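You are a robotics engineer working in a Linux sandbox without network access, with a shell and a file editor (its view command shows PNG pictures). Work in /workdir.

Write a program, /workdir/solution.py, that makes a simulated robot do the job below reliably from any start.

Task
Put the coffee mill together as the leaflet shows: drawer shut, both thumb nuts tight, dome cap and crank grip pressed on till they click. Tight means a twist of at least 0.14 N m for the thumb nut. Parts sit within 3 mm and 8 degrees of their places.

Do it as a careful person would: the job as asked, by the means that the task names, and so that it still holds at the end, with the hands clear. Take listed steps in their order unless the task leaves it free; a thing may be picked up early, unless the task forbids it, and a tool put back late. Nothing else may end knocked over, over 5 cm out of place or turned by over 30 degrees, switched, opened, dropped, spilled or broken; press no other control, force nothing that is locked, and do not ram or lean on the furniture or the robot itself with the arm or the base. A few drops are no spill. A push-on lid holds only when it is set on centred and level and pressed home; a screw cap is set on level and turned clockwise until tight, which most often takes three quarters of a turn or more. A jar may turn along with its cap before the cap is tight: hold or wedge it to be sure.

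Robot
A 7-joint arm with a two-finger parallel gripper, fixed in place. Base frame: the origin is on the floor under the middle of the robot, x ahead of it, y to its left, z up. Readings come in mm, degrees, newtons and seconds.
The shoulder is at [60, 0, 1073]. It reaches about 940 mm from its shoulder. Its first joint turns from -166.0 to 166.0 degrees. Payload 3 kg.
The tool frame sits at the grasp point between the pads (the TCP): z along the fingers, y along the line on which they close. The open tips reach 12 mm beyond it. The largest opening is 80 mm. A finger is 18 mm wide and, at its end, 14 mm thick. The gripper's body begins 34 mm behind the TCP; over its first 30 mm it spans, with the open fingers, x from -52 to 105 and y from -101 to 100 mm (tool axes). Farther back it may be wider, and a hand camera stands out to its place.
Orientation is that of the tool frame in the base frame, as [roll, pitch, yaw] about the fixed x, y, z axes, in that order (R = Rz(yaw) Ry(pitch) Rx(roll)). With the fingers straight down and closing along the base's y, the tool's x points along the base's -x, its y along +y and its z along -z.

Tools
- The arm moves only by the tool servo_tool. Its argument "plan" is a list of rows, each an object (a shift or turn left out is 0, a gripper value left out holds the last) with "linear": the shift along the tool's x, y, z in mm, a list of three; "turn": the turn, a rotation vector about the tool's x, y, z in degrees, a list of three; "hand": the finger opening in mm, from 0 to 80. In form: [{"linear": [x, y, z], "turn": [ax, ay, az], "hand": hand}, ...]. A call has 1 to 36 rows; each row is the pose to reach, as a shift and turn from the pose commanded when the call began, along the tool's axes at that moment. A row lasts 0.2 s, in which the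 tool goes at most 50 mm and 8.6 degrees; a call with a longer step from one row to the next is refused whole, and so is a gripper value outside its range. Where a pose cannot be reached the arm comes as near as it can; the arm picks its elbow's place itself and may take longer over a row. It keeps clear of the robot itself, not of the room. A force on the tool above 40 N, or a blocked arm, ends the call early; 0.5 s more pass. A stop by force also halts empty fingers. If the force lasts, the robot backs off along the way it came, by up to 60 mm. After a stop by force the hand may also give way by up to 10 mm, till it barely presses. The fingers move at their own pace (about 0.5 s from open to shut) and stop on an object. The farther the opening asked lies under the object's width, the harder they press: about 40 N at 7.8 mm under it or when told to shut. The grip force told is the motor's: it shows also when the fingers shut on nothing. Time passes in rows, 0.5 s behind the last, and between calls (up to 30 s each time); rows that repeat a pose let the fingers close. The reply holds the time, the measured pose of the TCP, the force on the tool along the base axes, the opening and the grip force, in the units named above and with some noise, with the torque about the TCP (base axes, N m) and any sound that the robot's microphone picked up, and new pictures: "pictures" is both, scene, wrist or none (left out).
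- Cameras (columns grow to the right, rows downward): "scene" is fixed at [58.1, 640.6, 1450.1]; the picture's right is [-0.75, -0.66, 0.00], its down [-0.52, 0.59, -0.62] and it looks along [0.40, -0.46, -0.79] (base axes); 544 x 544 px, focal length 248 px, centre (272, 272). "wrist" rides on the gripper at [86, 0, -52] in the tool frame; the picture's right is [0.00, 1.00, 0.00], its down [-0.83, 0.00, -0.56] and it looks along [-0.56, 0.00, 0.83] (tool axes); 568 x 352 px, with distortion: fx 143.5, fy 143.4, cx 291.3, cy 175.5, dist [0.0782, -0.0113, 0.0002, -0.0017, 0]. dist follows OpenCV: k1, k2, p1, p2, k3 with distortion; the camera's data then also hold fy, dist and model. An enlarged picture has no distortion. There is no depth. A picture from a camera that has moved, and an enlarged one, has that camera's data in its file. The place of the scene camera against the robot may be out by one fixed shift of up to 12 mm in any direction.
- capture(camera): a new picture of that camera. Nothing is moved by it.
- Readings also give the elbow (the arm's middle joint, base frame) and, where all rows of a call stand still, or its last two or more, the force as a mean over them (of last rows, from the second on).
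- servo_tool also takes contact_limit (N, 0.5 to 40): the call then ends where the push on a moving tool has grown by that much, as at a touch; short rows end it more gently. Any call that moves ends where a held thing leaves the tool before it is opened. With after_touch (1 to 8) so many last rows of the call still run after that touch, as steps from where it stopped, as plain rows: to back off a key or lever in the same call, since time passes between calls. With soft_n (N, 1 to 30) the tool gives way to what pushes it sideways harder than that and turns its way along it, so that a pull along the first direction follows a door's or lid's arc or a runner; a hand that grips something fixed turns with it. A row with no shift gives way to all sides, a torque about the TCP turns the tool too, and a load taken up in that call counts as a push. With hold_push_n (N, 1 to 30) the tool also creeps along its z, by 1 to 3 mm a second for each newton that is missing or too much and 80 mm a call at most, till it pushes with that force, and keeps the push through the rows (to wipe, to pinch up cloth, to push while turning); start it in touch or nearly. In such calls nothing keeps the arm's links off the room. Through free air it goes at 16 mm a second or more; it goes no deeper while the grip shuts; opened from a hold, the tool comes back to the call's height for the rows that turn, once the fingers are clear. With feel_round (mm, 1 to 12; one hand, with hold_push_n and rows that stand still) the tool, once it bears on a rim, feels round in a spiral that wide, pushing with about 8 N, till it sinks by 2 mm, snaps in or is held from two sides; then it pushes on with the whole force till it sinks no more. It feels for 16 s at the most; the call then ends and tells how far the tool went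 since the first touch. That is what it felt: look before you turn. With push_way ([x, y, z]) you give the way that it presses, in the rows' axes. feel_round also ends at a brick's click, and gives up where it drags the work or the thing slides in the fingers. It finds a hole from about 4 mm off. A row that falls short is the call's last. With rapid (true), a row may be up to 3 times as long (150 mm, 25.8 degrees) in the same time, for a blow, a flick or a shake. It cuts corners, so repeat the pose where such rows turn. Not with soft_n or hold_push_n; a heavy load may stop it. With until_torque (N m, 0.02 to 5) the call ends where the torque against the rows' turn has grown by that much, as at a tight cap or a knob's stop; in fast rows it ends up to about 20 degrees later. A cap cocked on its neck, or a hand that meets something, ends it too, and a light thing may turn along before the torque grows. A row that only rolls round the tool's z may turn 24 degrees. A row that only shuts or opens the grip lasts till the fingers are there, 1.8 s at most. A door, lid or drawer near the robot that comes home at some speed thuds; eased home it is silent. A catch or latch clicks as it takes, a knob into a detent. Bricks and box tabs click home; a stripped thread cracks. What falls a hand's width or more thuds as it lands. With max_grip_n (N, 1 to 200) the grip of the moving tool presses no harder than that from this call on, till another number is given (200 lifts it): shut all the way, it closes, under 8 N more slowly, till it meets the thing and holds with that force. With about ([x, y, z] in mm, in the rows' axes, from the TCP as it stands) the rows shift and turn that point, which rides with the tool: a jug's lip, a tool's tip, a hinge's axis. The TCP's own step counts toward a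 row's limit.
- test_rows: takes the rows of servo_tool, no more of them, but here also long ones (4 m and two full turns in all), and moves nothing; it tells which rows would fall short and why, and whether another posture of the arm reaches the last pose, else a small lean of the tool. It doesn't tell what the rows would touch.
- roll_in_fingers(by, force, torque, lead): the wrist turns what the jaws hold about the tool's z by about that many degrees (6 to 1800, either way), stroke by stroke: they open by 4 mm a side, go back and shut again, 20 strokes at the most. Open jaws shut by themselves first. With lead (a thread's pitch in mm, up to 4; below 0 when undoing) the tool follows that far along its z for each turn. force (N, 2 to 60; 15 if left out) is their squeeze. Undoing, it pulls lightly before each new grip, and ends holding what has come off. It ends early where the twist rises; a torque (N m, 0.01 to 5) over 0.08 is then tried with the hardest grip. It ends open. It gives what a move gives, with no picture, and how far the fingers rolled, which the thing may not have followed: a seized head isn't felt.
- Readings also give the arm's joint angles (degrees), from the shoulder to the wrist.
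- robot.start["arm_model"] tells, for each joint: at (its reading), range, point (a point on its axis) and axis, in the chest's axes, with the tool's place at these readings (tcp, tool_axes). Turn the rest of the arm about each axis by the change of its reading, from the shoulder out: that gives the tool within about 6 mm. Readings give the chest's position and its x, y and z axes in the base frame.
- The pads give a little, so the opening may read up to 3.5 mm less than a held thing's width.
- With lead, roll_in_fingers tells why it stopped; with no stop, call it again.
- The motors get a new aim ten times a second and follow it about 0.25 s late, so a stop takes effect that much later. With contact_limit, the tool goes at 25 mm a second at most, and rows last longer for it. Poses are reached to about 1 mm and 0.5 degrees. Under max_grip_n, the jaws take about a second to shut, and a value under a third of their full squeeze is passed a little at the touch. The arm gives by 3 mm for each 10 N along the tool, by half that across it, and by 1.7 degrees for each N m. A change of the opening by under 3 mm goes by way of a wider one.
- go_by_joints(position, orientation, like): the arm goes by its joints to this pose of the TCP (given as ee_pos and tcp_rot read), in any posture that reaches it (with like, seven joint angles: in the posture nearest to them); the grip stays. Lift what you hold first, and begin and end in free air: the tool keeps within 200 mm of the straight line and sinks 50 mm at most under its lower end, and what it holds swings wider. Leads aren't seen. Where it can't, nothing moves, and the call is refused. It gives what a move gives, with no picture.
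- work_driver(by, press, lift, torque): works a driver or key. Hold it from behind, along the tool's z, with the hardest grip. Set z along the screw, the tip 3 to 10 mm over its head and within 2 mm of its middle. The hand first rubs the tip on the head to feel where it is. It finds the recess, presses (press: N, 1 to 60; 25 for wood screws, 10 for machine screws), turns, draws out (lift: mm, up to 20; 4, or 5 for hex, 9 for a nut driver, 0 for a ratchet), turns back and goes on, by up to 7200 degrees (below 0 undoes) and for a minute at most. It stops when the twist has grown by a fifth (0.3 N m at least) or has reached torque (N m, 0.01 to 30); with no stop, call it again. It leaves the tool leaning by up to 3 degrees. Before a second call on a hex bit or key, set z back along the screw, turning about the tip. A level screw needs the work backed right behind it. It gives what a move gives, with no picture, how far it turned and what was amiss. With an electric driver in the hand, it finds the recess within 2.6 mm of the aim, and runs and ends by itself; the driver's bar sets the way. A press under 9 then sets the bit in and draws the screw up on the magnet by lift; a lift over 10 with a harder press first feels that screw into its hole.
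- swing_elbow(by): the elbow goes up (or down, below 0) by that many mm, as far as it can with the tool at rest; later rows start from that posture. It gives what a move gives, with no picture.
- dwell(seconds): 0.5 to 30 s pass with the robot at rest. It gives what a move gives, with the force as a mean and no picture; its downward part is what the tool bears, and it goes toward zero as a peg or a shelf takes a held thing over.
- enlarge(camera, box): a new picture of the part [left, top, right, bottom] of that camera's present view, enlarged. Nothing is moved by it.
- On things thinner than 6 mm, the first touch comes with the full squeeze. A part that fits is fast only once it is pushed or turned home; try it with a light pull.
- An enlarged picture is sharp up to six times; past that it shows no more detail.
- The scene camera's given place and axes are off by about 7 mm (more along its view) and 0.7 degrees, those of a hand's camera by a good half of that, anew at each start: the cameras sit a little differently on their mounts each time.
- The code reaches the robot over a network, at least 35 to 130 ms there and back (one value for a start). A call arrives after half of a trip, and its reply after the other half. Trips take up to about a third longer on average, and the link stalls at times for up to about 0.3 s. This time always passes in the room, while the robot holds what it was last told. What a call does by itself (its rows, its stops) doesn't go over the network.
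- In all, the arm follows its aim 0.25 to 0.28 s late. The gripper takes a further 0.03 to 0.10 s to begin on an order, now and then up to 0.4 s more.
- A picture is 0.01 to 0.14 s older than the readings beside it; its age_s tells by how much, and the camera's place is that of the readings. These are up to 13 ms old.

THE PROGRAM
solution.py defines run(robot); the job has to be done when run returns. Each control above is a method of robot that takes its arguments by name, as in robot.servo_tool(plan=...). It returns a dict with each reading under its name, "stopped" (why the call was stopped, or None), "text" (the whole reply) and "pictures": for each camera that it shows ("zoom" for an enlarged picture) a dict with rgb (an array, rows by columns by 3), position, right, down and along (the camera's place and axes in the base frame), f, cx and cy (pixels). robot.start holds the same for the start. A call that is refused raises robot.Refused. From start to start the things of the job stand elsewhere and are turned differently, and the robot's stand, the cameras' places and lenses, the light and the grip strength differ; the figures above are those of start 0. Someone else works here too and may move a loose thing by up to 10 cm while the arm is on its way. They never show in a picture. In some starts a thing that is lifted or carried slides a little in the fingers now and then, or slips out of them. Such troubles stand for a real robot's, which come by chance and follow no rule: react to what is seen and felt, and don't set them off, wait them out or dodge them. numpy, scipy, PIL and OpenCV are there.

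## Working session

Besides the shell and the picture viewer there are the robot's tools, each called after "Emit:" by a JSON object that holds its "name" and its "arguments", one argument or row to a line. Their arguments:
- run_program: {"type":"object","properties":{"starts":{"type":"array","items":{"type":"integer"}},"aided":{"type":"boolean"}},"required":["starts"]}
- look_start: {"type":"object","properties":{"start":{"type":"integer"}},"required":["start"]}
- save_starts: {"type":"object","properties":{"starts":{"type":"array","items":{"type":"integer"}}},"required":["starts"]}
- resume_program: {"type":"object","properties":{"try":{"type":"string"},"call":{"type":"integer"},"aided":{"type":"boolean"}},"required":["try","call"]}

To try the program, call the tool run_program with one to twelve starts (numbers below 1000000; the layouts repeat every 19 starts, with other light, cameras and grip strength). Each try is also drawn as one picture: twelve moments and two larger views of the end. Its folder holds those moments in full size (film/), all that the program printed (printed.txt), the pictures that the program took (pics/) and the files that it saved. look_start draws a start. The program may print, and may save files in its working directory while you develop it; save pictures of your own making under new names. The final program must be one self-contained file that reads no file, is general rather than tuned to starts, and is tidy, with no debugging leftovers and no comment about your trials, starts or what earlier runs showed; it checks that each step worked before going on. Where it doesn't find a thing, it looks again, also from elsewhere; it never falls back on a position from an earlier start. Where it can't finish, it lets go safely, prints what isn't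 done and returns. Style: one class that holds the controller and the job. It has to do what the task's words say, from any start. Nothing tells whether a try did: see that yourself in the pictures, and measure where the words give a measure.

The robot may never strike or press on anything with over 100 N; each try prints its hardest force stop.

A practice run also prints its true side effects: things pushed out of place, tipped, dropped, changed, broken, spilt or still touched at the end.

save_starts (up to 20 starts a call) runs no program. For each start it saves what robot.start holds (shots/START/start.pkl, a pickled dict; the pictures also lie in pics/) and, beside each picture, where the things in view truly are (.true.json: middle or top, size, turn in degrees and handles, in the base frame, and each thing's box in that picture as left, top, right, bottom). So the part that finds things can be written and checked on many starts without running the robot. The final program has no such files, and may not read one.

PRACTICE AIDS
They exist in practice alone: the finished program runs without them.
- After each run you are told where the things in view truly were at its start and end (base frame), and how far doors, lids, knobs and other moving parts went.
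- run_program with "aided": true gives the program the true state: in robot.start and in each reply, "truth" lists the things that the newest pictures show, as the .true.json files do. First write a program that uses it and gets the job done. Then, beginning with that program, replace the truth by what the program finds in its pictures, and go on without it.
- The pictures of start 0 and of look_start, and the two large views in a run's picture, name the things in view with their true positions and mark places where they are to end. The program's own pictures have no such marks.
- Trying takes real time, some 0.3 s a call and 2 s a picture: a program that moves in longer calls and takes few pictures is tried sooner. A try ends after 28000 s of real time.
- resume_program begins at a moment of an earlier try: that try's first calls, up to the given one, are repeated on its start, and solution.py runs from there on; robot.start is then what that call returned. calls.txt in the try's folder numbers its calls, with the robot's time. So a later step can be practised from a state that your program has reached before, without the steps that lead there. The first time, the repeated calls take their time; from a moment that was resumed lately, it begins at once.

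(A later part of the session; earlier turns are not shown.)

```bash
cd /workdir && cat src/d_fitting.py src/e_finding.py src/g_hand.py
```

```text
# ---------------------------------------------------------------- fitting shapes to edges

FREE = (3, 3, 3, 6, 6, 6)
STANDING = (5, 5, 0.2, 0.02, 0.02, 6)
FIXED = (1e-4,) * 6


def make_part(kind, frame, slack=STANDING):
    """A shape at a pose; the slack tells how far each shift and turn of that pose may be out."""
    return Record(kind=kind, body=SHAPES[kind], frame=frame, slack=slack, score=0.0,
                  step=None, hold=None, turned=0, home=False)


def middle_of(part):
    return apply(part.frame, part.body.middle)


def cloud_of(parts):
    return np.concatenate([np.zeros((0, 3))] + [apply(part.frame, part.body.cloud) for part in parts])


def shows(view, point, radius):
    ahead = (point - view.frame[:3, 3]) @ view.frame[:3, 2]
    if ahead < radius + 20:
        return norm(point - view.frame[:3, 3]) < radius + 100
    return in_picture(view, project(view, point), -radius * view.focal / ahead)


def in_sight(view, points, others):
    """Which points lie in the picture and behind neither the fingers nor other parts."""
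    seen = in_picture(view, project(view, points), 4)
    for other in [*others, *view.cover]:
        if seen.any():
            back = inverse(other.frame)
            seen[seen] = ~hidden(other.body, apply(back, points[seen]), apply(back, view.frame[:3, 3]))
    return seen


def edges_in_sight(view, part, others):
    """Points on the part's visible edges, and the way that each edge runs in the picture."""
    rows = outline(part.body, apply(inverse(part.frame), view.frame[:3, 3])) @ part.frame[:3, :3].T
    points = rows[:, 0] + part.frame[:3, 3]
    seen = in_sight(view, points, [other for other in others if other is not part])
    return points[seen], unit(project(view, points[seen] + 0.1 * rows[seen, 1]) - project(view, points[seen]))


def match_edges(view, part, others, reach):
    """Picture edges across each of the part's edge points, and how part and camera move these."""
    points, along = edges_in_sight(view, part, others)
    if len(points) < 6:
        return None
    across = along[:, ::-1] * [1, -1]
    local = apply(inverse(view.frame), points)
    scale = view.focal / np.median(local[:, 2])
    run = np.arange(-int(reach * scale) - 4, int(reach * scale) + 5)
    pixels = project(view, points)[:, None] + run[:, None] * across[:, None]
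    lanes = np.float32([cv2.remap(view.rgb, np.float32(pixels + lane * along[:, None]), None, cv2.INTER_LINEAR,
                                  borderMode=cv2.BORDER_REPLICATE) for lane in range(-2, 3)])
    slope = norm(ndimage.gaussian_filter1d(lanes.mean(0), 0.9, axis=1, order=1), axis=-1)
    skew = norm(ndimage.gaussian_filter1d(lanes[3:].mean(0) - lanes[:2].mean(0), 0.9, axis=1), axis=-1) / 3
    before, at, after = slope[:, :-2], slope[:, 1:-1], slope[:, 2:]
    peak = (at > before) & (at >= after) & (at > 2 * skew[:, 1:-1]) & (at > 1.5)
    fraction = (before - after) / np.minimum(2 * (before - 2 * at + after), -1e-6)
    pull = np.c_[across, -(across * local[:, :2]).sum(1) / local[:, 2]] * view.focal / local[:, 2:]
    pull_outside = pull @ view.frame[:3, :3].T
    return Record(offsets=run[1:-1] + np.where(peak, fraction, 0), weights=peak * at ** 2 / (at ** 2 + 36), scale=scale,
                  by_part=np.c_[pull_outside, np.radians(np.cross(points - middle_of(part), pull_outside))],
                  by_camera=-np.c_[pull, np.radians(np.cross(local, pull))])


def best_matches(match, shifts, blur):
    """For each edge point, once shifted: the offset and weight of the likeliest edge, and their spread."""
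    spread = max(blur * match.scale, 0.7)
    weights = match.weights * np.exp(-0.5 * ((match.offsets - shifts[:, None]) / spread) ** 2)
    best = np.arange(len(weights)), weights.argmax(1)
    return match.offsets[best], weights[best], spread


def nudge(part, change):
    """Shifts a part and turns it about its middle."""
    middle = pose(part.body.middle)
    part.frame = moved(part.frame @ middle, change[:3], change[3:]) @ inverse(middle)


def fit(sightings, blurs, others=(), camera_slack=FIXED):
    """Moves parts, and the camera on its mount, till the outlines lie on edges in the parts' views.

    Each sighting is a part and its views. The blurs, in mm, tell how far off an edge may be in each round."""
    stiffness = 1 / np.concatenate([part.slack for part, _ in sightings] + [camera_slack]) ** 2
    gone = np.zeros(len(stiffness))
    for blur in blurs:
        matches = [(np.r_[6 * index:6 * index + 6, -6:0], match_edges(view, part, others, 2.5 * blur))
                   for index, (part, views) in enumerate(sightings)
                   for view in views if shows(view, middle_of(part), part.body.radius)]
        change = np.zeros(len(gone))
        for _ in range(5):
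            matrix, vector = np.diag(stiffness), -stiffness * gone
            for columns, match in matches:
                if match:
                    slopes = np.c_[match.by_part, match.by_camera]
                    offsets, weights, spread = best_matches(match, slopes @ change[columns], blur)
                    weighted = slopes.T * weights / (3 * spread) ** 2
                    matrix[np.ix_(columns, columns)] += weighted @ slopes
                    vector[columns] += weighted @ offsets
            change = np.linalg.solve(matrix, vector)
        gone += change
        for (part, _), share in zip(sightings, change.reshape(-1, 6)):
            nudge(part, share)
        for view in {id(view): view for _, views in sightings for view in views}.values():
            view.frame = view.frame @ pose(change[-6:-3], change[-3:])


def edge_score(part, views, others):
    """The share of the part's visible outline that lies on edges in the views."""
    matches = [match_edges(view, part, others, 1) for view in views if shows(view, middle_of(part), part.body.radius)]
    weights = [best_matches(match, np.zeros(1), 0.35)[1] for match in matches if match]
    return sum(map(np.sum, weights)) / (sum(map(len, weights)) + 10)


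def slide(part, views, others, changes):
    """Gives the part the best of many small changes of pose; tells how well its outline then fits."""
    changes = np.pad(changes, ((0, 0), (0, 6 - changes.shape[1])))
    reach = norm(changes[:, :3], axis=1).max() + np.radians(np.abs(changes[:, 3:]).max()) * part.body.radius
    totals, count = np.zeros(len(changes)), 10
    for view in views:
        match = shows(view, middle_of(part), part.body.radius) and match_edges(view, part, others, reach)
        if match:
            near = ndimage.maximum_filter1d(match.weights, 2 * int(0.6 * match.scale) + 1)
            near = ndimage.maximum_filter1d(ndimage.gaussian_filter1d(near, 0.4 * match.scale), 3)
            near -= near.mean(1, keepdims=True)
            columns = np.clip(changes @ match.by_part.T + near.shape[1] / 2, 0, near.shape[1] - 1).astype(int)
            totals += near[np.arange(len(near)), columns].sum(1)
            count += len(near)
    nudge(part, changes[(totals - 1e-3 * norm(changes, axis=1)).argmax()])
    return totals.max() / count


# ---------------------------------------------------------------- finding parts

# Ranges of warmth, greenness and brightness, taken against the table top in the same light.
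COLOURS = dict(
    walnut=((0.40, -0.18, -1.9), (0.90, -0.07, -0.25)),
    brass=((0.45, -0.018, -1.7), (1.90, 0.30, 0.80)),
    beech=((0.33, -0.085, -1.5), (0.85, -0.015, 0.50)),
    iron=((-0.10, -0.16, -3.0), (0.15, -0.04, -0.10)),
    steel=((-0.08, -0.15, -0.7), (0.35, -0.04, 0.90)),
    nylon=((0.00, -0.12, -0.8), (0.32, -0.035, 0.90)),
    nickel=((0.08, -0.12, -0.9), (0.45, -0.035, 0.20)),
)
CELL = 5
LIKELY, SURE = 0.26, 0.36


def has_colour(tones, colour):
    low, high = COLOURS[colour]
    return ((tones > low) & (tones < high)).all(-1)


def colour_votes(part, views, others, tone, only=None):
    """For each sighting of a point on the part's faces, whether it has the part's colour."""
    body, votes = part.body, [np.zeros(0, bool)]
    mirrors_table = (body.colours == "steel") & (body.skin[:, 1] @ part.frame[2, :3] < 0.5)
    chosen = np.flatnonzero(body.colours == only if only else (body.colours != "any") & ~mirrors_table)
    chosen = chosen[::1 + len(chosen) // 500]
    for view in views:
        if shows(view, middle_of(part), body.radius):
            rays = unit(apply(inverse(part.frame), view.frame[:3, 3]) - body.skin[chosen, 0])
            facing = chosen[(rays * body.skin[chosen, 1]).sum(1) > 0.25]
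            points = apply(part.frame, body.skin[facing, 0])
            seen = in_sight(view, points, [part, *others])
            tones, colours = look_up(view.tones, project(view, points[seen])) - tone, body.colours[facing[seen]]
            votes += [has_colour(tones[colours == colour], colour) for colour in set(colours)]
    return np.concatenate(votes)


def rate(part, views, others, tone):
    """How well the views bear the part out, by its edges and its colour."""
    votes = colour_votes(part, views, others, tone)
    part.score = edge_score(part, views, others) * min(1, votes.sum() / (len(votes) + 3) / 0.6)
    return part.score


def colour_space(views, tone, frame, low, high):
    """For each colour and each cell of a block of space, the share of the views that show it there."""
    axes = [np.arange(start, end, CELL) for start, end in zip(low, high)]
    points = apply(frame, lattice(*axes))
    counts = np.zeros((len(points), 8), np.uint8)
    for view in views:
        flags = [has_colour(view.tones[::2, ::2] - tone, colour) for colour in COLOURS]
        pixels = project(view, points)
        inside = in_picture(view, pixels)
        counts[inside] += look_up(np.dstack(flags + [np.ones_like(flags[0])]), pixels[inside] / 2)
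    shares = (counts[:, :-1] / (counts[:, -1:] + np.float32(2))).T.reshape(-1, *map(len, axes))
    return Record(shares=dict(zip(COLOURS, shares)), frame=frame @ pose(low))


def colour_guesses(kind, space, tips, levels):
    """Poses at which the part would cover cells of its colour, the likeliest first.

    The part is tipped in each given way, turned all round and set on each level."""
    body, guesses = SHAPES[kind], []
    shares = space.shares[body.solids[0].colour]
    too_wide = int(min((body.high - body.low)[:2]) / CELL) + 3
    too_long = int(2 * body.radius / CELL) + 6
    filled = ndimage.grey_closing(shares, (3, 3, 1))
    shares = shares - 0.9 * np.max([ndimage.grey_opening(filled, size)
                                    for size in ((too_wide, too_wide, 1), (too_long, 1, 1), (1, too_long, 1))], 0)
    shares -= 0.6 * ndimage.uniform_filter(shares, (int(3 * body.radius / CELL),) * 2 + (1,))
    rim = int(body.radius / CELL) + 1
    padded = np.pad(shares, ((rim, rim), (rim, rim), (0, 0))).transpose(2, 0, 1).copy()
    for tip, level in product(tips, levels):
        skin = body.skin[body.colours == body.solids[0].colour]
        skin = apply(tip, skin[skin[:, 1] @ tip[2, :3] > -0.3, 0] - body.middle)
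        skin = skin[np.linspace(0, len(skin) - 1, 97).astype(int)]
        height = level - apply(tip, body.skin[:, 0] - body.middle)[:, 2].min()
        even = body.round and abs(tip[2, 2]) > 0.99
        turns = [pose(turn=(0, 0, yaw)) for yaw in steps(0, 360, 360 if even else np.degrees(CELL / body.radius))]
        scores = np.zeros((len(turns),) + shares.shape[:2], np.float32)
        for score, turn in zip(scores, turns):
            for x, y, z in np.rint((apply(turn, skin) + height * UP) / CELL + (rim, rim, 0)).astype(int):
                score += padded[min(z, len(padded) - 1), x:x + score.shape[0], y:y + score.shape[1]] / len(skin)
        peaks = (scores == ndimage.maximum_filter(scores, 3, mode="wrap")) & (scores > 0.02)
        for turn, x, y in np.argwhere(peaks)[np.argsort(-scores[peaks])[:100]]:
            frame = space.frame @ pose((x * CELL, y * CELL, height)) @ turns[turn] @ tip @ pose(-body.middle)
            guesses.append((scores[turn, x, y], frame))
    return [frame for _, frame in sorted(guesses, key=lambda guess: -guess[0])]


def overlaps(part, others):
    """Whether a good share of the part would lie inside one of the others."""
    points = apply(part.frame, part.body.skin[::3, 0] - 1.5 * part.body.skin[::3, 1])
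    return any((depth_in(other.body.solids, apply(inverse(other.frame), points)) > 0).mean() > 0.25 for other in others
               if norm(middle_of(other) - middle_of(part)) < other.body.radius + part.body.radius)


def borne(kind, guesses, floor, others):
    """Those of the guessed poses at which the part is on the table or over another part."""
    for frame in guesses:
        part = make_part(kind, frame)
        if cloud_of([part])[:, 2].min() < floor + 2 or any(
                (np.abs(apply(inverse(other.frame), middle_of(part)) - other.body.middle)
                 < other.body.high - other.body.middle)[:2].all() for other in others):
            yield frame


def best_fits(kind, guesses, tries, slack, views, others, tone):
    """Tries guessed poses against the edges in the views; gives the fitted parts, the best first."""
    parts = []
    for part in (make_part(kind, frame, slack) for frame in guesses):
        alike = sum(norm(middle_of(part) - middle_of(other)) < 0.6 * part.body.radius for other in parts)
        if alike < max(4, tries // 8) and not overlaps(part, others):
            parts.append(part)
        if len(parts) == tries:
            break
    span = np.arange(-6, 6.1, 1.2)
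    changes = lattice(span, span, (0,) if slack == STANDING else (-3, -1.5, 0, 1.5, 3), [0], [0],
                      (0,) if SHAPES[kind].round else (-3, -1.5, 0, 1.5, 3))
    parts = sorted(parts, key=lambda part: -slide(part, views, others, changes))[:6]
    for part in parts:
        fit([(part, views)], (1.5, 1, 0.6, 0.4), others)
        rate(part, views, others, tone)
    return sorted((part for part in parts if not overlaps(part, others)), key=lambda part: -part.score)


def best_turned(part, views, others, tone):
    """Tells apart the quarter turns of a part that cover nearly the same space."""
    twins = [make_part(part.kind, part.frame, part.slack) for _ in range(4 if part.kind in ("case", "hopper") else 2)]
    for index, twin in enumerate(twins):
        nudge(twin, np.r_[0, 0, 0, part.frame[:3, 2] * index * 360 / len(twins)])
        fit([(twin, views)], (2, 1, 0.6, 0.4), others)
        rate(twin, views, others, tone)
    if part.kind == "case":
        return max(twins, key=lambda twin: (colour_votes(twin, views, others, tone, "brass") - 0.25).sum())
    return max(twins, key=lambda twin: twin.score)


def resting_tips(kind):
    """The ways other than upright in which a part can lie on a flat top or lean on an edge."""
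    body = SHAPES[kind]
    ways = unit(lattice(*[np.arange(-12, 13)] * 3))
    ways = thin(ways[norm(ways, axis=1) > 0], 0.06)
    if body.round:
        ways = revolve(1.0, 0.0, np.radians(np.arange(-90, 91, 2)))[:, [0, 2, 1]]
    heights = ((body.skin[:, 0].mean(0) - body.cloud) @ ways.T).max(0)
    stable = [way for way, height in zip(ways, heights) if way[2] < 0.9 and height <= heights[ways @ way > 0.99].min()]
    tips = [pose(turn=turn_onto(way, UP) if way[2] > -0.999 else (0, 180, 0)) for way in stable]
    return tips + [pose(turn=(0, lean, 0)) for lean in (15, 27, 38) if body.round]


def search(kind, space, views, others, tone):
    """The best fit of a kind of part: upright if that is borne out well, else in any resting pose."""
    tops, floor = dict(block=14, hopper=4, drawer=4, case=80), space.frame[2, 3]
    levels = {0} | {round(other.frame[2, 3] - floor + tops[other.kind]) for other in others if other.kind in tops}
    small = SHAPES[kind].round
    guesses = colour_guesses(kind, space, [np.eye(4)], [5] if kind == "spindle" else levels if small else [0])
    fits = best_fits(kind, borne(kind, guesses, floor, others), 50 if small else 16, STANDING, views, others, tone)
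    if fits and not small:
        fits = [best_turned(fits[0], views, others, tone)]
    if not (fits and fits[0].score > SURE) and kind not in ("case", "block"):
        guesses = colour_guesses(kind, space, [np.eye(4)] + resting_tips(kind), levels)
        fits += best_fits(kind, borne(kind, guesses, floor, others), 120 if small else 60, FREE, views, others, tone)
    return max(fits, key=lambda part: part.score, default=None)


def track(part, views, others, reach=6):
    """Refits a part near its last pose; if the views do not bear that out, it keeps that pose."""
    before, span = part.frame, np.linspace(-reach, reach, 13)
    slide(part, views, others, lattice(span, span))
    fit([(part, views)], (1.2, 0.7, 0.4, 0.25), others)
    part.score = edge_score(part, views, others)
    if part.score < LIKELY:
        part.frame = before
    return part.score >= LIKELY


def clutter_heights(views, tone, table, parts):
    """Cells of the table top, and how high whatever else stands there may be; leaflets lean on the wall."""
    axes = [np.arange(low, high, CELL) for low, high in zip(table.low, table.high)]
    cells = apply(table.frame, lattice(*axes, [0])).reshape(*map(len, axes), 3)
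    taken = ndimage.median_filter(bare(views, tone, cells)[0] == 0, 5)
    if parts:
        taken &= KDTree(cloud_of(parts)[:, :2]).query(cells[..., :2])[0] > 12
    taken = ndimage.binary_dilation(ndimage.binary_opening(taken, np.ones((4, 4))))
    by_wall = axes[1] > table.high[1] - 140
    heights = 150.0 * taken
    heights[:, by_wall] = np.minimum(2.8 * CELL * np.cumsum(taken[:, by_wall], 1), 305)
    return cells, heights


# ---------------------------------------------------------------- the hand

DOWN = pose(turn=(0, 180, 0))


def hand_pose(position, heading, lean=0):
    """Fingers down with the camera looking along the heading; a lean tips the fingers that way."""
    return pose(position, (0, 0, heading)) @ pose(turn=(0, -lean, 0)) @ DOWN


def heading_of(tools):
    """How far tools are turned about the upright, whatever their lean."""
    axes = tools @ DOWN
    return np.degrees(np.arctan2(axes[..., 1, 0] - axes[..., 0, 1], axes[..., 0, 0] + axes[..., 1, 1]))


# Boxes in the tool's frame as x, y and z spans, with the gap that each is to keep.
FINGER_BOXES = [(-9.5, 9.5, 0, 14, -8, 12, 1.5), (-10, 10, 0, 21, -17, -8, 2), (-11, 11, 8, 27, -37, -17, 2)]
BODY_BOXES = [(-21, 21, -102, 102, -55, -34, 3), (-30, 30, -102, 102, -100, -55, 3), (-53, -20, -20, 20, -90, -44, 3),
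              (76, 106, -16, 16, -82, -50, 6), (20, 90, -8, 8, -110, -68, 4), (-48, 48, -130, 108, -155, -100, 6),
              (-60, 60, -60, 60, -290, -155, 8)]
CORNERS = lattice((-1, 1), (-1, 1), (-1, 1))
ARM_LENGTH, ARM_RADIUS = 713, 72


@cache
def hand_boxes(opening):
    """Middles, half sizes and gaps of the hand's boxes; the two finger tips come first."""
    rows = np.array([row for row in FINGER_BOXES for _ in range(2)] + BODY_BOXES, float)
    middles, halves = (rows[:, 1:6:2] + rows[:, :6:2]) / 2, (rows[:, 1:6:2] - rows[:, :6:2]) / 2
    middles[:6, 1] = (middles[:6, 1] + opening / 2) * ([1, -1] * 3)
    return middles, halves, rows[:, 6]


def box_distances(points, middles, halves):
    """For each box, the distance of the nearest point."""
    outside = np.maximum(np.abs(np.ascontiguousarray(points.T) - middles[..., None]) - halves[..., None], 0)
    return np.sqrt(np.einsum("bkn,bkn->bn", outside, outside).min(1, initial=1e4))


def tip_depth(pitch):
    """How far under the grasp point the finger tips end when the hand is pitched."""
    return 12 * abs(np.cos(np.radians(pitch))) + 9.5 * abs(np.sin(np.radians(pitch)))


@cache
def holds_on(kind, fine):
    """Tool poses, in a part's frame, that grip it across its width; the fine set has shallow and off-centre ones."""
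    spots = [(*revolve(offset, 0, np.radians(spin))[:2], spin)
             for spin in range(0, 360, 5 if fine else 15) for offset in ((0, -4, 4) if fine else (0,))]
    if kind == "drawer":
        spots = [(0, -31, 90), (0, -31, -90)]
    if kind == "case":
        spots = [(*revolve(39.7, 0, np.radians(side))[:2], side + spin)
                 for side in range(0, 360, 90) for spin in (-90, 90)]
    floors = [floor + rise for floor in HOLDS[kind][1] for rise in ((0, 2.5) if fine else (0,))]
    return np.array([hand_pose((x, y, floor + tip_depth(pitch)), spin, pitch)
                     for (x, y, spin), floor, pitch in product(spots, floors, range(-180, 180, 6))])


def grasps(part, fine):
    """Tool poses from which the part can be gripped as it lies, with the tips clear of its support."""
    tools = part.frame @ pose(turn=bearing(part.frame[2, :3]) * part.body.round * UP) @ holds_on(part.kind, fine)
    tools = tools[(tools[:, 2, 2] < -0.65) & (np.abs(tools[:, 2, 1]) < 0.45)]
    middles, halves, _ = hand_boxes(HOLDS[part.kind][0] + 12)
    tips = (middles[:2, None] + CORNERS * halves[0]).reshape(-1, 3) @ tools[:, 2, :3].T + tools[:, 2, 3]
    rises = np.maximum(0, cloud_of([part])[:, 2].min() + 1 - tips.min(0))
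    tools[:, 2, 3] += rises
    return tools[rises < 9]


def gap_round(body, frame, obstacles):
    """The distance from the box round a body to the nearest obstacle."""
    local = apply(inverse(frame), obstacles)
    return box_distances(local, body.middle[None], (body.high - body.low) / 2)[0]


def in_drawer_way(points):
    """Which points, given in the case's frame, lie where the drawer has to pass."""
    return (np.abs(points - (0, -125, 60)) < (34, 62, 45)).all(1)
```

```bash
cd /workdir && cat src/m1_motion.py src/m2_seeing.py
```

```text
# ---------------------------------------------------------------- the controller and the job

USUAL_TABLE_HEIGHT = 740
ATTEMPTS = 7

# Places to look from: along the table, in from its front edge, over it, and the hand's heading and lean.
STATIONS = [(330, 170, 250, 0, 0), (250, 260, 230, 90, -10), (150, 280, 230, 180, -10), (-150, 280, 230, 180, -10),
            (-40, 240, 220, 90, 0), (-260, 160, 250, 0, -10), (-200, 250, 230, -90, 0), (20, 250, 240, -90, -10),
            (40, 170, 250, 0, 10)]

# Where to try a part again, beside its line, if it does not go on.
PECKS = np.r_[np.zeros((2, 3)), revolve(1.3, 0.0, np.radians([0, 180, 60, 240, 120, 300]))]


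def require(condition, trouble):
    if not condition:
        raise RuntimeError(trouble)


def name_of(kind):
    return NAMES.get(kind, kind)


class MillBuilder:
    """Finds the parts with the hand camera and fits them in the leaflet's order."""

    def __init__(self, robot):
        self.robot = robot
        self.reading = robot.dwell(seconds=0.5)
        self.shoulder = np.add(robot.start["chest position"], robot.start["arm_model"]["point"][0])
        self.lens = make_view(robot.capture(camera="wrist")["pictures"]["wrist"])
        self.reading_bias = np.zeros(3)
        self.mount = inverse(self.tool) @ self.lens.told
        self.mount_error = np.eye(4)
        self.aim = self.tool
        self.table = self.tone = None
        self.clutter = np.zeros((0, 3))
        self.parts = []
        self.held = self.in_hand = None
        self.shunned = []
        self.sounds = ""

    # ------------------------------------------------------------ moving

    @property
    def tool(self):
        turn = Rotation.from_euler("xyz", self.reading["tcp_rot"], degrees=True).as_rotvec(degrees=True)
        return pose(self.reading["ee_pos"] + self.reading_bias, turn)

    def act(self, control, goal=None, **arguments):
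        """Calls a control and keeps track of the commanded pose, round which the measured one scatters."""
        self.reading = getattr(self.robot, control)(**arguments)
        self.aim = self.tool
        if goal is not None and not self.reading["stopped"]:
            self.aim = moved(self.tool, 0.7 * np.clip((goal - self.tool)[:3, 3], -0.9, 0.9),
                             0.7 * np.clip(turn_between(self.tool, goal), -0.15, 0.15))
        self.sounds += str(self.reading.get("heard", ""))
        if self.held and self.reading["opening"] < 0.5 * HOLDS[self.held.kind][0]:
            self.lose_hold()
        return self.reading

    def lose_hold(self):
        part, self.held = self.held, None
        self.forget(part)
        raise RuntimeError(f"the {name_of(part.kind)} left the fingers")

    def rows(self, path):
        origin = inverse(self.aim)
        return [dict(linear=(origin @ tool)[:3, 3].tolist(), turn=turn_between(np.eye(4), origin @ tool).tolist())
                for tool in path]

    def wrist_twist(self, tools):
        """How far the last joint is from the middle of its range."""
        return wrap(heading_of(tools) - bearing(tools[..., :3, 3] - self.shoulder) - 45)

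    def wound_heading(self, tool):
        """The tool's heading, counted so that it does not jump within the wrist's range."""
        return self.wrist_twist(tool) + bearing(tool[:3, 3] - self.shoulder) + 45

    def line(self, start, end, step=40, turn_step=7.5):
        """Tool poses on a straight line, turning the way round that the wrist allows."""
        first, last = [np.r_[tool[:3, 3], turn_between(DOWN, pose(turn=-heading_of(tool) * UP) @ tool)[:2],
                             self.wound_heading(tool)] for tool in (start, end)]
        count = int(max(norm((last - first)[:3]) / step, norm((last - first)[3:]) / turn_step)) + 1
        return [pose(row[:3], (0, 0, row[5])) @ pose(turn=(*row[3:5], 0)) @ DOWN
                for row in np.linspace(first, last, count + 1)[1:]]

    def follow(self, path, **options):
        """Runs along tool poses and comes to rest; tells whether nothing stopped the tool."""
        for first in range(0, len(path), 35):
            piece = path[first:first + 35]
            if self.act("servo_tool", piece[-1], plan=self.rows(piece + piece[-1:]), **options)["stopped"]:
                return False
            require(norm((self.tool - piece[-1])[:3, 3]) < 12 and norm(turn_between(self.tool, piece[-1])) < 3,
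                    "the arm fell short")
        return True

    def move(self, goal, step=40):
        require(self.follow(self.line(self.aim, goal, step)), "the hand met something on its way")

    def feel(self, goal, force, step=2):
        """Moves slowly and stops at a touch; tells whether the way was free."""
        return self.follow(self.line(self.aim, goal, step), contact_limit=force)

    def creep(self, goal, force=4):
        """Moves slowly along a way that should be free; if it is not, that goal is shunned from then on."""
        if not self.feel(goal, force, 3):
            self.shunned.append(goal)
            raise RuntimeError("something is in the hand's way")

    def rise(self, height=40):
        self.move(moved(self.aim, height * UP), 10)

    def twist(self, angle, step, **options):
        """Turns the upright tool about its own axis; tells whether nothing stopped it."""
        angles = np.linspace(0, angle, int(abs(angle) / step) + 2)[1:]
        return self.follow([moved(self.aim, turn=turn * UP) for turn in angles], **options)

    def travel(self, goal):
        for waypoint in self.route(self.aim, goal):
            if norm(waypoint - self.aim) > 2 or norm(turn_between(self.aim, waypoint)) > 1:
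                self.move(waypoint, 30 if self.held else 40)

    def set_fingers(self, opening):
        self.act("servo_tool", self.aim, plan=[dict(hand=float(min(opening, 80)))] * 3)

    def station(self, along, depth, height, heading, lean):
        """A tool pose over the table, drawn in toward the shoulder where it is out of reach."""
        table = self.table
        along += apply(inverse(table.frame), self.shoulder)[0]
        reach = apply(table.frame, (along, table.low[1] + depth, height)) - self.shoulder
        reach[:2] *= min(1, 740 / norm(reach[:2]))
        tool = hand_pose(self.shoulder + reach, bearing(reach) + heading, lean)
        return moved(tool, max(0, cloud_of(self.parts)[:, 2].max(initial=0) + 50 - tool[2, 3]) * UP)

    def unwind(self):
        """Brings the elbow back over the line from shoulder to hand."""
        home = self.station(0, 130, 320, 0, 0)
        self.travel(home)
        self.act("go_by_joints", position=home[:3, 3].tolist(),
                 orientation=Rotation.from_matrix(home[:3, :3]).as_euler("xyz", degrees=True).tolist(),
                 like=[float(bearing(home[:3, 3] - self.shoulder)), -10, 0, 130, 0, 55, 0])

    # ------------------------------------------------------------ seeing

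    def zoom(self, centre, height):
        """An enlarged view of the part of the hand camera's picture round a pixel."""
        half = self.lens.size * np.clip(height / self.lens.size[1], 1 / 6, 1) / 2
        centre = np.clip(centre, half, self.lens.size - half)
        window = np.rint(np.r_[centre - half, centre + half]).astype(int).tolist()
        view = make_view(self.robot.enlarge(camera="wrist", box=window)["pictures"]["zoom"])
        view.frame = view.told @ self.mount_error
        drift = (view.told @ inverse(self.mount) - self.tool)[:3, 3]
        self.reading_bias, self.aim = self.reading_bias + drift, moved(self.aim, drift)
        half_open = pose((0, self.reading["opening"] / 2, 0))
        view.cover = [make_part("finger", self.tool @ pose(turn=(0, 0, side)) @ half_open) for side in (0, 180)]
        view.cover += self.load()
        return view

    def lens_pixels(self, points):
        self.lens.frame = self.tool @ self.mount @ self.mount_error
        return project(self.lens, points)

    def look_at(self, points):
        """A view that takes in the points as closely as it can."""
        pixels = np.clip(self.lens_pixels(points), 0, self.lens.size)
        share = (np.ptp(pixels, axis=0) + 22) / self.lens.size
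        return self.zoom((pixels.min(0) + pixels.max(0)) / 2, share.max() * self.lens.size[1])

    def look_round(self):
        """Views of all of the table that lies near the camera."""
        points = apply(self.table.frame, lattice(*map(steps, self.table.low, self.table.high, (30, 30)), [0]))
        pixels = self.lens_pixels(points[norm(points - (self.tool @ self.mount)[:3, 3], axis=1) < 520])
        tile = self.lens.size / 3
        return [self.zoom(centre, tile[1] + 3) for centre in lattice((0.5, 1.5, 2.5), (0.5, 1.5)) * tile
                if (np.abs(pixels - centre) < tile / 2).all(1).sum() > 6]

    def locate_table(self):
        """Finds the table in the scene picture, or else with the hand camera as the wrist turns."""
        views = [make_view(self.robot.capture(camera="scene")["pictures"]["scene"])]
        self.table = find_table(views, table_tone(views), USUAL_TABLE_HEIGHT)
        if not self.table:
            views, place = [], self.tool[:3, 3]
            for heading in (-90, 0, 90):
                self.move(hand_pose(place, bearing(place - self.shoulder) + heading, 10))
                views.append(self.zoom(self.lens.size / 2, self.lens.size[1]))
            self.table = find_table(views, table_tone(views), USUAL_TABLE_HEIGHT)
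        require(self.table, "the table is not to be seen")

    def first_survey(self):
        """Looks the table over, and learns from the finger pads and the large parts how the camera sits."""
        views, equations, offsets = [], [np.c_[np.zeros((3, 3)), 0.5 * np.eye(3)]], [np.zeros(3)]
        for index, station in enumerate(STATIONS):
            self.move(self.station(*station))
            views += self.look_round()
            if index == 1:
                self.set_fingers(0)
                pad_view = self.zoom(self.lens_pixels(self.tool[:3, 3]), 90)
                self.set_fingers(80)
            equations.append(np.c_[self.tool[:3, :3], np.eye(3)])
            offsets.append((self.tool @ self.mount)[:3, 3] - self.reading["ee_pos"])
        self.mount[:3, 3] = np.linalg.lstsq(np.vstack(equations), np.concatenate(offsets), rcond=None)[0][:3]
        self.calibrate(views, pad_view)
        self.take_stock(views)

    def calibrate(self, views, pad_view):
        tool, span, pad_view.cover = pad_view.told @ inverse(self.mount), np.arange(-14, 15), []
        pads = make_part("pads", tool, (3, 3, 3, 0.01, 0.01, 0.01))
        for _ in range(2):
            slide(pads, [pad_view], [], lattice(span, span, span))
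            span = span / 4
        fit([(pads, [pad_view])], (1, 0.6, 0.3))
        for view in views + [pad_view]:
            view.frame = view.told @ inverse(self.mount) @ inverse(pads.frame) @ pad_view.told
        self.tone = table_tone(views)
        self.table = find_table(views, self.tone, USUAL_TABLE_HEIGHT) or self.table
        space = self.space(views)
        large = [make_part(kind, frame, (8, 8, 5, 0.02, 0.02, 8)) for kind in ("case", "hopper", "block")
                 for frame in colour_guesses(kind, space, [np.eye(4)], [0])[:1]]
        anchor = (make_part("pads", tool, (0.3, 0.3, 0.3, 0.01, 0.01, 0.01)), [pad_view])
        slack = (3, 3, 3, 0.6, 0.6, 0.6)
        fit([anchor] + [(part, views) for part in large], (6, 5, 4, 3, 2, 1.4, 1, 0.6), large, slack)
        large = [best_turned(part, views, [other for other in large if other is not part], self.tone) for part in large]
        large = [part for part in large if part.score > LIKELY]
        require(large, "the mill's parts are not to be seen")
        fit([anchor] + [(part, views) for part in large], (0.6, 0.4, 0.3), large, slack)
        self.mount_error = inverse(pad_view.told) @ pad_view.frame
        self.table = find_table(views, self.tone, np.median([part.frame[2, 3] for part in large])) or self.table

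    def space(self, views):
        """The colours in the space over the table, but for the leaflets and the wall."""
        table = self.table
        space = colour_space(views, self.tone, table.frame, (*table.low, 0), (*table.high, 135))
        heights = clutter_heights(views, self.tone, table, [])[1]
        leaflets = ndimage.binary_opening(heights[:, -1] > 280, np.ones(40))[:, None] & (heights > 0)
        leaflets[:, :-130 // CELL] = False
        for shares in space.shares.values():
            shares[leaflets] = shares[:, -2:] = 0
        return space

    def part(self, kind, fitted=False):
        return next((part for part in self.parts if part.kind == kind and bool(part.step) == fitted), None)

    def others(self, *parts):
        return [other for other in self.parts if not any(other is part for part in (self.held, *parts))]

    def forget(self, part):
        self.parts = [other for other in self.parts if other is not part]

    def missing(self):
        kinds = list(KIT)
        for part in self.parts:
            kinds.remove(part.kind)
        return kinds

    def take_stock(self, views):
        """Checks the known parts against views of the whole table, and searches these for the rest."""
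        self.tone = table_tone(views)
        space, case = self.space(views), self.part("case")
        if case and not self.track_mill(views):
            found = search("case", space, views, [], self.tone)
            require(found and found.score > LIKELY, "the case is not to be seen")
            self.shift_mill(found.frame @ inverse(case.frame))
        for part in self.others(case):
            if not part.step and not (track(part, views, self.parts)
                                      and rate(part, views, self.others(part), self.tone) > SURE):
                self.forget(part)
        for kind in self.missing():
            part = search(kind, space, views, self.parts, self.tone)
            if part and part.score > LIKELY:
                self.parts.append(part)
        cells, heights = clutter_heights(views, self.tone, self.table, self.parts)
        lows = ndimage.minimum_filter(heights, 3)
        self.clutter = thin(np.concatenate([(cells + np.maximum(heights - drop, lows)[..., None] * UP)[heights > 0]
                                            for drop in range(0, 300, 10)]), 10)

    def survey(self, kinds):
        """Looks the table over, each time from other places, till these kinds of part are found."""
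        views = []
        for shift in ((0, 0, 0, 0, 0), (60, -50, -40, 20, 0), (-70, 20, -20, -20, -5)):
            if not self.held:
                self.set_fingers(80)
            for station in np.add(STATIONS, shift):
                self.travel(self.station(*station))
                views += self.look_round()
            self.take_stock(views[-70:])
            if all(self.part(kind) for kind in kinds):
                return
        raise LookupError(f"the {name_of(next(kind for kind in kinds if not self.part(kind)))} is not to be found")

    def sight(self, part):
        """Refits a loose part from where the hand is."""
        require(track(part, [self.look_at(cloud_of([part]))], self.others(part)),
                f"the {name_of(part.kind)} is not where it was")

    def sight_mill(self):
        require(self.track_mill(), "the mill is not where it was")

    def shift_mill(self, change):
        for part in self.parts:
            if part.step or part.kind == "case":
                part.frame = change @ part.frame

    def track_mill(self, views=None):
        """Follows the case with all that is fitted to it; False if it is plainly not about where it was."""
        mark = self.part("hopper", fitted=True) or self.part("case")
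        views, others = views or [self.look_at(cloud_of([mark]))], self.others(mark)
        if sum(len(edges_in_sight(view, mark, others)[0]) for view in views) < 60:
            return True
        seen = make_part(mark.kind, mark.frame, (5, 5, 0.1, 0.02, 0.02, 3))
        if not track(seen, views, others):
            return False
        seen.frame[2, 3] = mark.frame[2, 3]
        self.shift_mill(seen.frame @ inverse(mark.frame))
        return True

    def load(self):
        """What the fingers hold, at its present place, as a list."""
        return [make_part(self.held.kind, self.tool @ self.in_hand)] if self.held else []

    def check_hold(self):
        """Measures how the held part sits between the fingers; tells whether it still sits as before."""
        view, span = self.look_at(cloud_of(self.load())), np.arange(-12, 12.1, 0.6)
        view.cover.pop()
        for thing in [view, *view.cover]:
            thing.frame = inverse(self.tool) @ thing.frame
        kept = make_part(self.held.kind, self.in_hand, (0.1, 0.5, 0.05, 0.5, 0.05, 1))
        slid = max((make_part(kept.kind, pose(turn=(0, pitch, 0)) @ self.in_hand, (2, 0.5, 2, 1, 8, 1))
                    for pitch in range(-24, 25, 6)), key=lambda part: slide(part, [view], [], lattice(span, [0], span)))
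        for part, blurs in ((kept, (0.8, 0.5, 0.3, 0.2)), (slid, (1.2, 0.8, 0.5, 0.3, 0.2))):
            fit([(part, [view])], blurs)
            part.score = edge_score(part, [view], [])
        best = slid if slid.score > 1.15 * kept.score + 0.03 else kept
        self.note("hyp", kept.score, slid.score, middle_of(slid) - middle_of(kept), turn_between(kept.frame, slid.frame))
        self.in_hand, self.held.frame, self.held.score = best.frame, self.tool @ best.frame, best.score
        return best is kept
```

```bash
cd /workdir && cat src/m3_planning.py; ls src dev
```

```text
    # ------------------------------------------------------------ planning

    def wrist(self, tools, elbow=0):
        """Where the wrist's bend is, from the shoulder."""
        along = tools[..., :3, 2]
        flange = tools[..., :3, 3] - 207 * along - self.shoulder
        return flange - 88 * unit(flange - elbow - ((flange - elbow) * along).sum(-1, keepdims=True) * along)

    def forearm(self, tool):
        """Middles of balls round the forearm, which bulges to the left, with the elbow up."""
        reach = self.wrist(tool)
        upward = unit(np.cross(reach, np.cross(UP, reach)))
        elbow = 0.45 * reach + np.sqrt(max(0, 735 ** 2 - reach @ reach)) * 0.6 * upward
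        wrist = self.wrist(tool, elbow)
        back = unit(elbow - wrist)
        ways = [back, unit(np.cross(tool[:3, 2], back))]
        return self.shoulder + wrist + np.array([(0, 0), (70, 0), (140, 20), (0, 78), (70, 60)]) @ ways

    def strain(self, tools):
        """How awkward poses are for the arm; infinite where they are out of reach."""
        across = unit(np.cross(UP, tools[..., :3, 3] - self.shoulder))
        twist = np.abs(self.wrist_twist(tools)) + 40 * np.abs((tools[..., :3, 2] * across).sum(-1))
        stretch = norm(self.wrist(tools), axis=-1)
        cost = tilt(tools @ DOWN) / 12 + np.maximum(0, twist - 115) / 20 + np.maximum(0, stretch - 670) / 12
        for failed in self.shunned:
            cost = cost + 30 * (norm((tools - failed) * (1, 1, 1, 0.02), axis=(-2, -1)) < 0.8)
        return np.where((twist < 155) & (stretch > 230) & (stretch < ARM_LENGTH), cost, np.inf)

    def gaps(self, tool, opening, obstacles):
        """The room to spare between each piece of the hand and forearm and the obstacles, table and wall."""
        middles, halves, margins = hand_boxes(opening)
        corners = apply(inverse(self.table.frame) @ tool, middles[:, None] + CORNERS * halves[:, None])
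        heights = corners[..., 2].min(1) - np.r_[0, 0, margins[2:]]
        floor = self.table.frame[2, 3] + min(heights[:2].min() - 0.3, heights[2:].min() - 10)
        obstacles = obstacles[np.searchsorted(obstacles[:, 2], floor):]
        local = apply(inverse(tool), obstacles)
        local = local[(np.abs(local[:, 0] - 23) < 100) & (np.abs(local[:, 1] + 11) < 135)]
        gaps = np.minimum(box_distances(local, middles, halves), self.table.high[1] - 10 - corners[..., 1].max(1))
        forearm = self.forearm(tool)
        high = obstacles[np.searchsorted(obstacles[:, 2], forearm[:, 2].min() - ARM_RADIUS - 10):]
        return np.r_[gaps[:2] - margins[:2], np.minimum(gaps - margins, heights)[2:],
                     box_distances(high, forearm, np.zeros(3)) - ARM_RADIUS]

    def tightness(self, tool, opening, obstacles):
        """How cramped a pose is for the hand; infinite if it does not fit."""
        gaps = self.gaps(tool, opening, obstacles)
        return np.inf if gaps.min() < (-1.2 if self.held else 0) else (np.maximum(0, 1 - gaps / 10) ** 2).sum() * 3

    def obstacles(self, parts):
        """Points on these parts and on all that is not of the kit, the lowest first."""
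        points = np.r_[self.clutter, cloud_of(parts)]
        return points[np.argsort(points[:, 2])]

    def route(self, start, goal):
        """Waypoints up, across and down to the goal, as low as leaves room for the hand and its load."""
        obstacles, table = self.obstacles(self.others()), self.table

        def drawn_in(tool, height, from_wall):
            spot = apply(inverse(table.frame), tool[:3, 3])
            reach = apply(table.frame, (spot[0], min(spot[1], table.high[1] - from_wall), height)) - self.shoulder
            reach[:2] *= min(1, 730 / norm(reach[:2])) if from_wall else 1
            return moved(tool, self.shoulder + reach - tool[:3, 3])

        def is_free(tool):
            sunk = moved(tool, -8 * UP)
            return (norm(self.wrist(tool)) < ARM_LENGTH
                    and self.gaps(sunk, self.reading["opening"], obstacles).min() > 5
                    and (not self.held or gap_round(self.held.body, sunk @ self.in_hand, obstacles) > 5))

        lowest = max(start[2, 3], goal[2, 3]) - table.frame[2, 3]
        for rise, from_wall in product(range(0, 260, 25), (0, 170, 240)):
            height = max(lowest, 0 if self.held else 170) + rise
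            way = [drawn_in(start, height, 0), drawn_in(start, height, from_wall),
                   drawn_in(goal, height, from_wall), drawn_in(goal, height, 0)]
            if all(is_free(tool) for ends in zip(way, way[1:]) for tool in self.line(*ends, 12, 6)):
                return way + [goal]
        raise RuntimeError("no free way leads there")

    def seats(self, step, case):
        """The poses in which a part sits as the leaflet shows."""
        spacing = 15 if SHAPES[step.kind].round else 180 if step.kind == "hopper" else 360
        return [case @ step.seat @ pose(turn=(0, 0, spin)) for spin in range(0, 360, spacing)]

    def approach(self, pick, width, obstacles, fine):
        """The least cramped way to set the open fingers round a part: its cost, the opening and a sideways offset.

        From an offset, one finger sweeps the part in as the hand shuts."""
        ways = [(width + 14, 0), (width + 7, 0)] + [(80, side * (73 - width) / 2) for side in (-1, 1) if fine]
        return min((self.tightness(pick @ pose((0, offset, 0)), opening, obstacles) + abs(opening - width - 14) / 7,
                    opening, offset) for opening, offset in ways)

    def plan(self, part, seats, obstacles, entry=(0, 0, 0), fine=False):
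        """The easiest grasp from which the part can go to one of the seats, or None; a held part keeps its grasp."""
        width, best = HOLDS[part.kind][0], Record(cost=np.inf)
        picks, at_pick, at_place = grasps(part, fine), {}, {}
        strains = self.strain(picks)[:, None]
        if part is self.held:
            picks, at_pick, strains = (part.frame @ inverse(self.in_hand))[None], {0: (0, 0, 0)}, 0
        with_part = np.r_[obstacles, cloud_of([part])]
        with_part = with_part[np.argsort(with_part[:, 2])]
        places = np.array(seats) @ inverse(part.frame) @ picks[:, None]
        strains = (strains + np.maximum(self.strain(places), self.strain(pose(entry) @ places))
                   + np.abs(self.wrist_twist(places) - self.wrist_twist(picks)[:, None]) / 200)
        strains[places[..., 2, 2] > -0.55] = np.inf
        for index, turn in zip(*np.unravel_index(np.argsort(strains, None), strains.shape)):
            pick, place, cost = picks[index], places[index, turn], strains[index, turn]
            if cost + 2 >= best.cost:
                break
            if index not in at_pick:
                at_pick[index] = self.approach(pick, width, with_part, fine)
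            cramp, opening, offset = at_pick[index]
            if cost + cramp >= best.cost:
                continue
            key = tuple(np.rint(place * (50, 50, 50, 1)).flat)
            if key not in at_place:
                at_place[key] = max(self.tightness(tool, width + 8, obstacles) for tool in (place, pose(entry) @ place))
            if cost + cramp + at_place[key] < best.cost:
                best = Record(cost=cost + cramp + at_place[key], part=part, pick=pick, place=place, opening=opening,
                              offset=pose((0, offset, 0)), seat=place @ inverse(pick) @ part.frame)
        return best if best.cost < np.inf else None

    def plan_step(self, step, part, case, others, fine=False):
        """Plans one step of the leaflet for a case at this pose, among these other parts."""
        obstacles, seats, entry = self.obstacles(others), self.seats(step, case), case[:3, :3] @ step.entry
        if step.kind == "drawer":
            beside = self.obstacles([other for other in others if other.kind != "case"])
            if in_drawer_way(apply(inverse(case), beside)).any():
                return None
            seats, entry = [seats[0] @ pose((0, -DRAWER_LEFT_OUT, 1))], entry * 0.8
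        return self.plan(part, seats, obstacles, entry, fine)

    def best_plan(self, step):
        """A plan for the held part, or else for the handiest of the loose parts that suit the step; or None."""
        parts = [self.held] if self.held else self.parts
        for fine in (False, True):
            plans = [self.plan_step(step, part, self.part("case").frame, self.others(part), fine)
                     for part in parts if part.kind == step.kind and not part.step]
            if any(plans):
                return min(filter(None, plans), key=lambda plan: plan.cost)
        return None

    def plan_aside(self, part, kept_free):
        """A plan for setting a part down in the open: upright, or else as nearly so as one grasp allows."""
        table, obstacles = self.table, self.obstacles(self.others(part))
        spots = apply(table.frame, lattice(*map(steps, table.low + 75, table.high - 110, (20, 20)), [0]))
        rooms = KDTree(np.r_[obstacles, cloud_of(kept_free)][:, :2]).query(spots[:, :2])[0] - norm(part.body.high[:2])
        efforts = (norm(spots - middle_of(part), axis=1) / 12 - np.minimum(rooms, 70)
                   + np.maximum(0, np.abs(norm((spots - self.shoulder)[:, :2], axis=1) - 570) - 150))
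        spots = spots[[index for index in np.argsort(efforts)[:12] if rooms[index] > 0]][::3]
        tips = [np.eye(4)] + sorted((tip for tip in resting_tips(part.kind) if 45 < tilt(tip) < 135), key=tilt)
        for tip, fine, spot in product(tips, (False, True), spots):
            height = -apply(tip, part.body.skin[:, 0])[:, 2].min()
            plan = self.plan(part, [pose(spot + height * UP, spin * UP) @ tip for spin in range(0, 360, 30)],
                             obstacles, 30 * UP, fine)
            if plan:
                return plan
        raise RuntimeError(f"the hand cannot get at the {name_of(part.kind)}")

    def poses_over(self, spot, heading, opening, others):
        """Upright tool poses at a spot that leave room for the hand, the handiest first."""
        obstacles, turns = self.obstacles(others), range(-160, 161, 40)
        tools = [hand_pose(spot, heading + turn) for turn in turns]
        costs = [abs(turn) / 20 + self.strain(tool) + self.tightness(tool, opening, obstacles)
                 for turn, tool in zip(turns, tools)]
        require(min(costs) < np.inf, "there is no room for the hand over the mill")
        return [tools[index] for index in np.argsort(costs) if costs[index] < np.inf]

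    def nut_stroke(self, step, case, obstacles):
        """The widest span of headings, from high to low, through which the hand can turn a seated nut."""
        spot = apply(case @ step.seat, (HOLDS["nut"][1][0] + tip_depth(0)) * UP)
        headings = bearing(case[:3, 3] - spot) + np.arange(45, -46, -5)
        tools = [hand_pose(spot, heading) for heading in headings]
        return headings[largest_patch(np.array([self.strain(tool) + self.tightness(tool, 30, obstacles) < np.inf
                                                for tool in tools]))]

    def site_cost(self, site, loose, limit):
        """How hard it would be to fit these parts with the case at this pose; infinite over the limit."""
        mill, total = [make_part("case", site)], 0
        for step in LEAFLET:
            part = next((part for part in loose if part.kind == step.kind), None)
            loose = [other for other in loose if other is not part]
            if part and tilt(part.frame) < 45:
                plan = self.plan_step(step, part, site, mill + loose)
                total += plan.cost if plan else np.inf if step.kind == "drawer" else 60
            if step.kind == "nut":
                total += 300 / (1 + len(self.nut_stroke(step, site, self.obstacles(mill + loose))))
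            if total >= limit:
                return np.inf
            mill.append(make_part(step.kind, site @ step.seat))
        return total

    def sites(self):
        """Poses for the case on the table, each with the parts that would have to make way; the handiest first."""
        case, table, ranked = self.part("case"), self.table, []
        loose = [part for part in self.others(case) if part.kind not in ("block", "spindle")
                 and self.plan(part, [part.frame], self.obstacles(self.others(part)))]
        fixed = self.obstacles(self.others(case, *loose))
        clouds = [thin(fixed[fixed[:, 2] < table.frame[2, 3] + 40], 12)] + [thin(cloud_of([part]), 6) for part in loose]
        points, owners = np.concatenate(clouds), np.repeat(range(-1, len(loose)), list(map(len, clouds)))
        stays = ~np.isin(owners, [index for index, part in enumerate(loose) if part.kind == "drawer"])
        shifts = lattice(*[range(-200, 201, 20)] * 2, [0])
        shifts = shifts[KDTree(fixed[:, :2]).query(case.frame[:2, 3] + shifts[:, :2])[0] > 72]
        for shift, turn in product(shifts, range(-170, 181, 10)):
            site = moved(case.frame, shift, turn * UP)
            on_table = apply(inverse(table.frame) @ site, np.r_[68 * CORNERS, [[0, -130, 0]]])[:, :2]
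            if (on_table > table.low + 30).all() and (on_table < table.high - 25).all():
                local = apply(inverse(site), points)
                rooms = np.abs(local[:, :2]).max(1) - 68
                hit = np.unique(owners[(rooms < 5) | stays & in_drawer_way(local)])
                effort = (norm(shift) / 60 + abs(turn) / 120 - rooms[~np.isin(owners, hit)].min(initial=60) / 15
                          + max(0, norm(site[:2, 3] - self.shoulder[:2]) - 660) / 20 + 3 * len(hit))
                if -1 not in hit:
                    ranked.append((effort, site, [loose[index] for index in hit]))
        return [entry[1:] for entry in sorted(ranked, key=lambda entry: entry[0])]

    def low_way(self, case, plan, obstacles):
        """The poses through which the case goes to its new site, as low over the table as is free."""
        turn = self.wound_heading(plan.place) - self.wound_heading(plan.pick)
        shift = (plan.seat - case.frame)[:3, 3]
        for lift in (6, 12, 21, 27, 45):
            way = [moved(case.frame, share * shift + lift * UP, share * turn * UP) for share in np.linspace(0, 1, 33)]
            high = obstacles[obstacles[:, 2] > case.frame[2, 3] + lift - 5] + 5 * UP
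            room = min(6, gap_round(case.body, way[0], high) - 0.5)
            if all(gap_round(case.body, frame, high) > max(room, 0)
                   and self.gaps(frame @ inverse(case.frame) @ plan.pick, 40, obstacles).min() > 0 for frame in way):
                return way
        return None

    def plan_site(self):
        """A plan for moving the case to where the job is easiest, or None if it is best left in place."""
        case, best, tried, rated = self.part("case"), None, [], 0
        limit = self.site_cost(case.frame, self.others(case), np.inf) - 15
        for site, in_the_way in self.sites():
            if any(norm((site - other)[:3, 3]) < 45 and site[:3, 0] @ other[:3, 0] > 0.9 for other in tried):
                continue
            tried.append(site)
            loose = self.others(case, *in_the_way)
            plan = self.plan(case, [site], self.obstacles(loose))
            way = plan and self.low_way(case, plan, self.obstacles(loose))
            if way:
                effort = (way[0] - site)[2, 3] / 3 + norm((way[0] - site)[:2, 3]) / 25 + 25 * len(in_the_way)
                cost, rated = effort + self.site_cost(site, loose, limit - effort), rated + 1
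                if cost < limit:
                    best, limit, plan.way, plan.in_the_way = plan, cost, way, in_the_way
            if rated >= (12 if limit < 100 else 24 if limit < 200 else 60):
                break
        return best

dev:
acc.py
base.py
build.py
cal.pkl
det.py
ed.py
exp1.py
h_a.py
h_b.py
h_log.py
h_survey.py
lay.py
lib.py
lk.py
m1.py
m2.py
m3.py
maps.py
meas.py
mont.py
off.py
orth.py
pics.py
pl.py
rank.py
sh.sh
st.py
why.py
why2.py

src:
0_head.py
a_geometry.py
b_shapes.py
c_pictures.py
d_fitting.py
e_finding.py
g_hand.py
m1_motion.py
m2_seeing.py
m3_planning.py
m4_job.py
```

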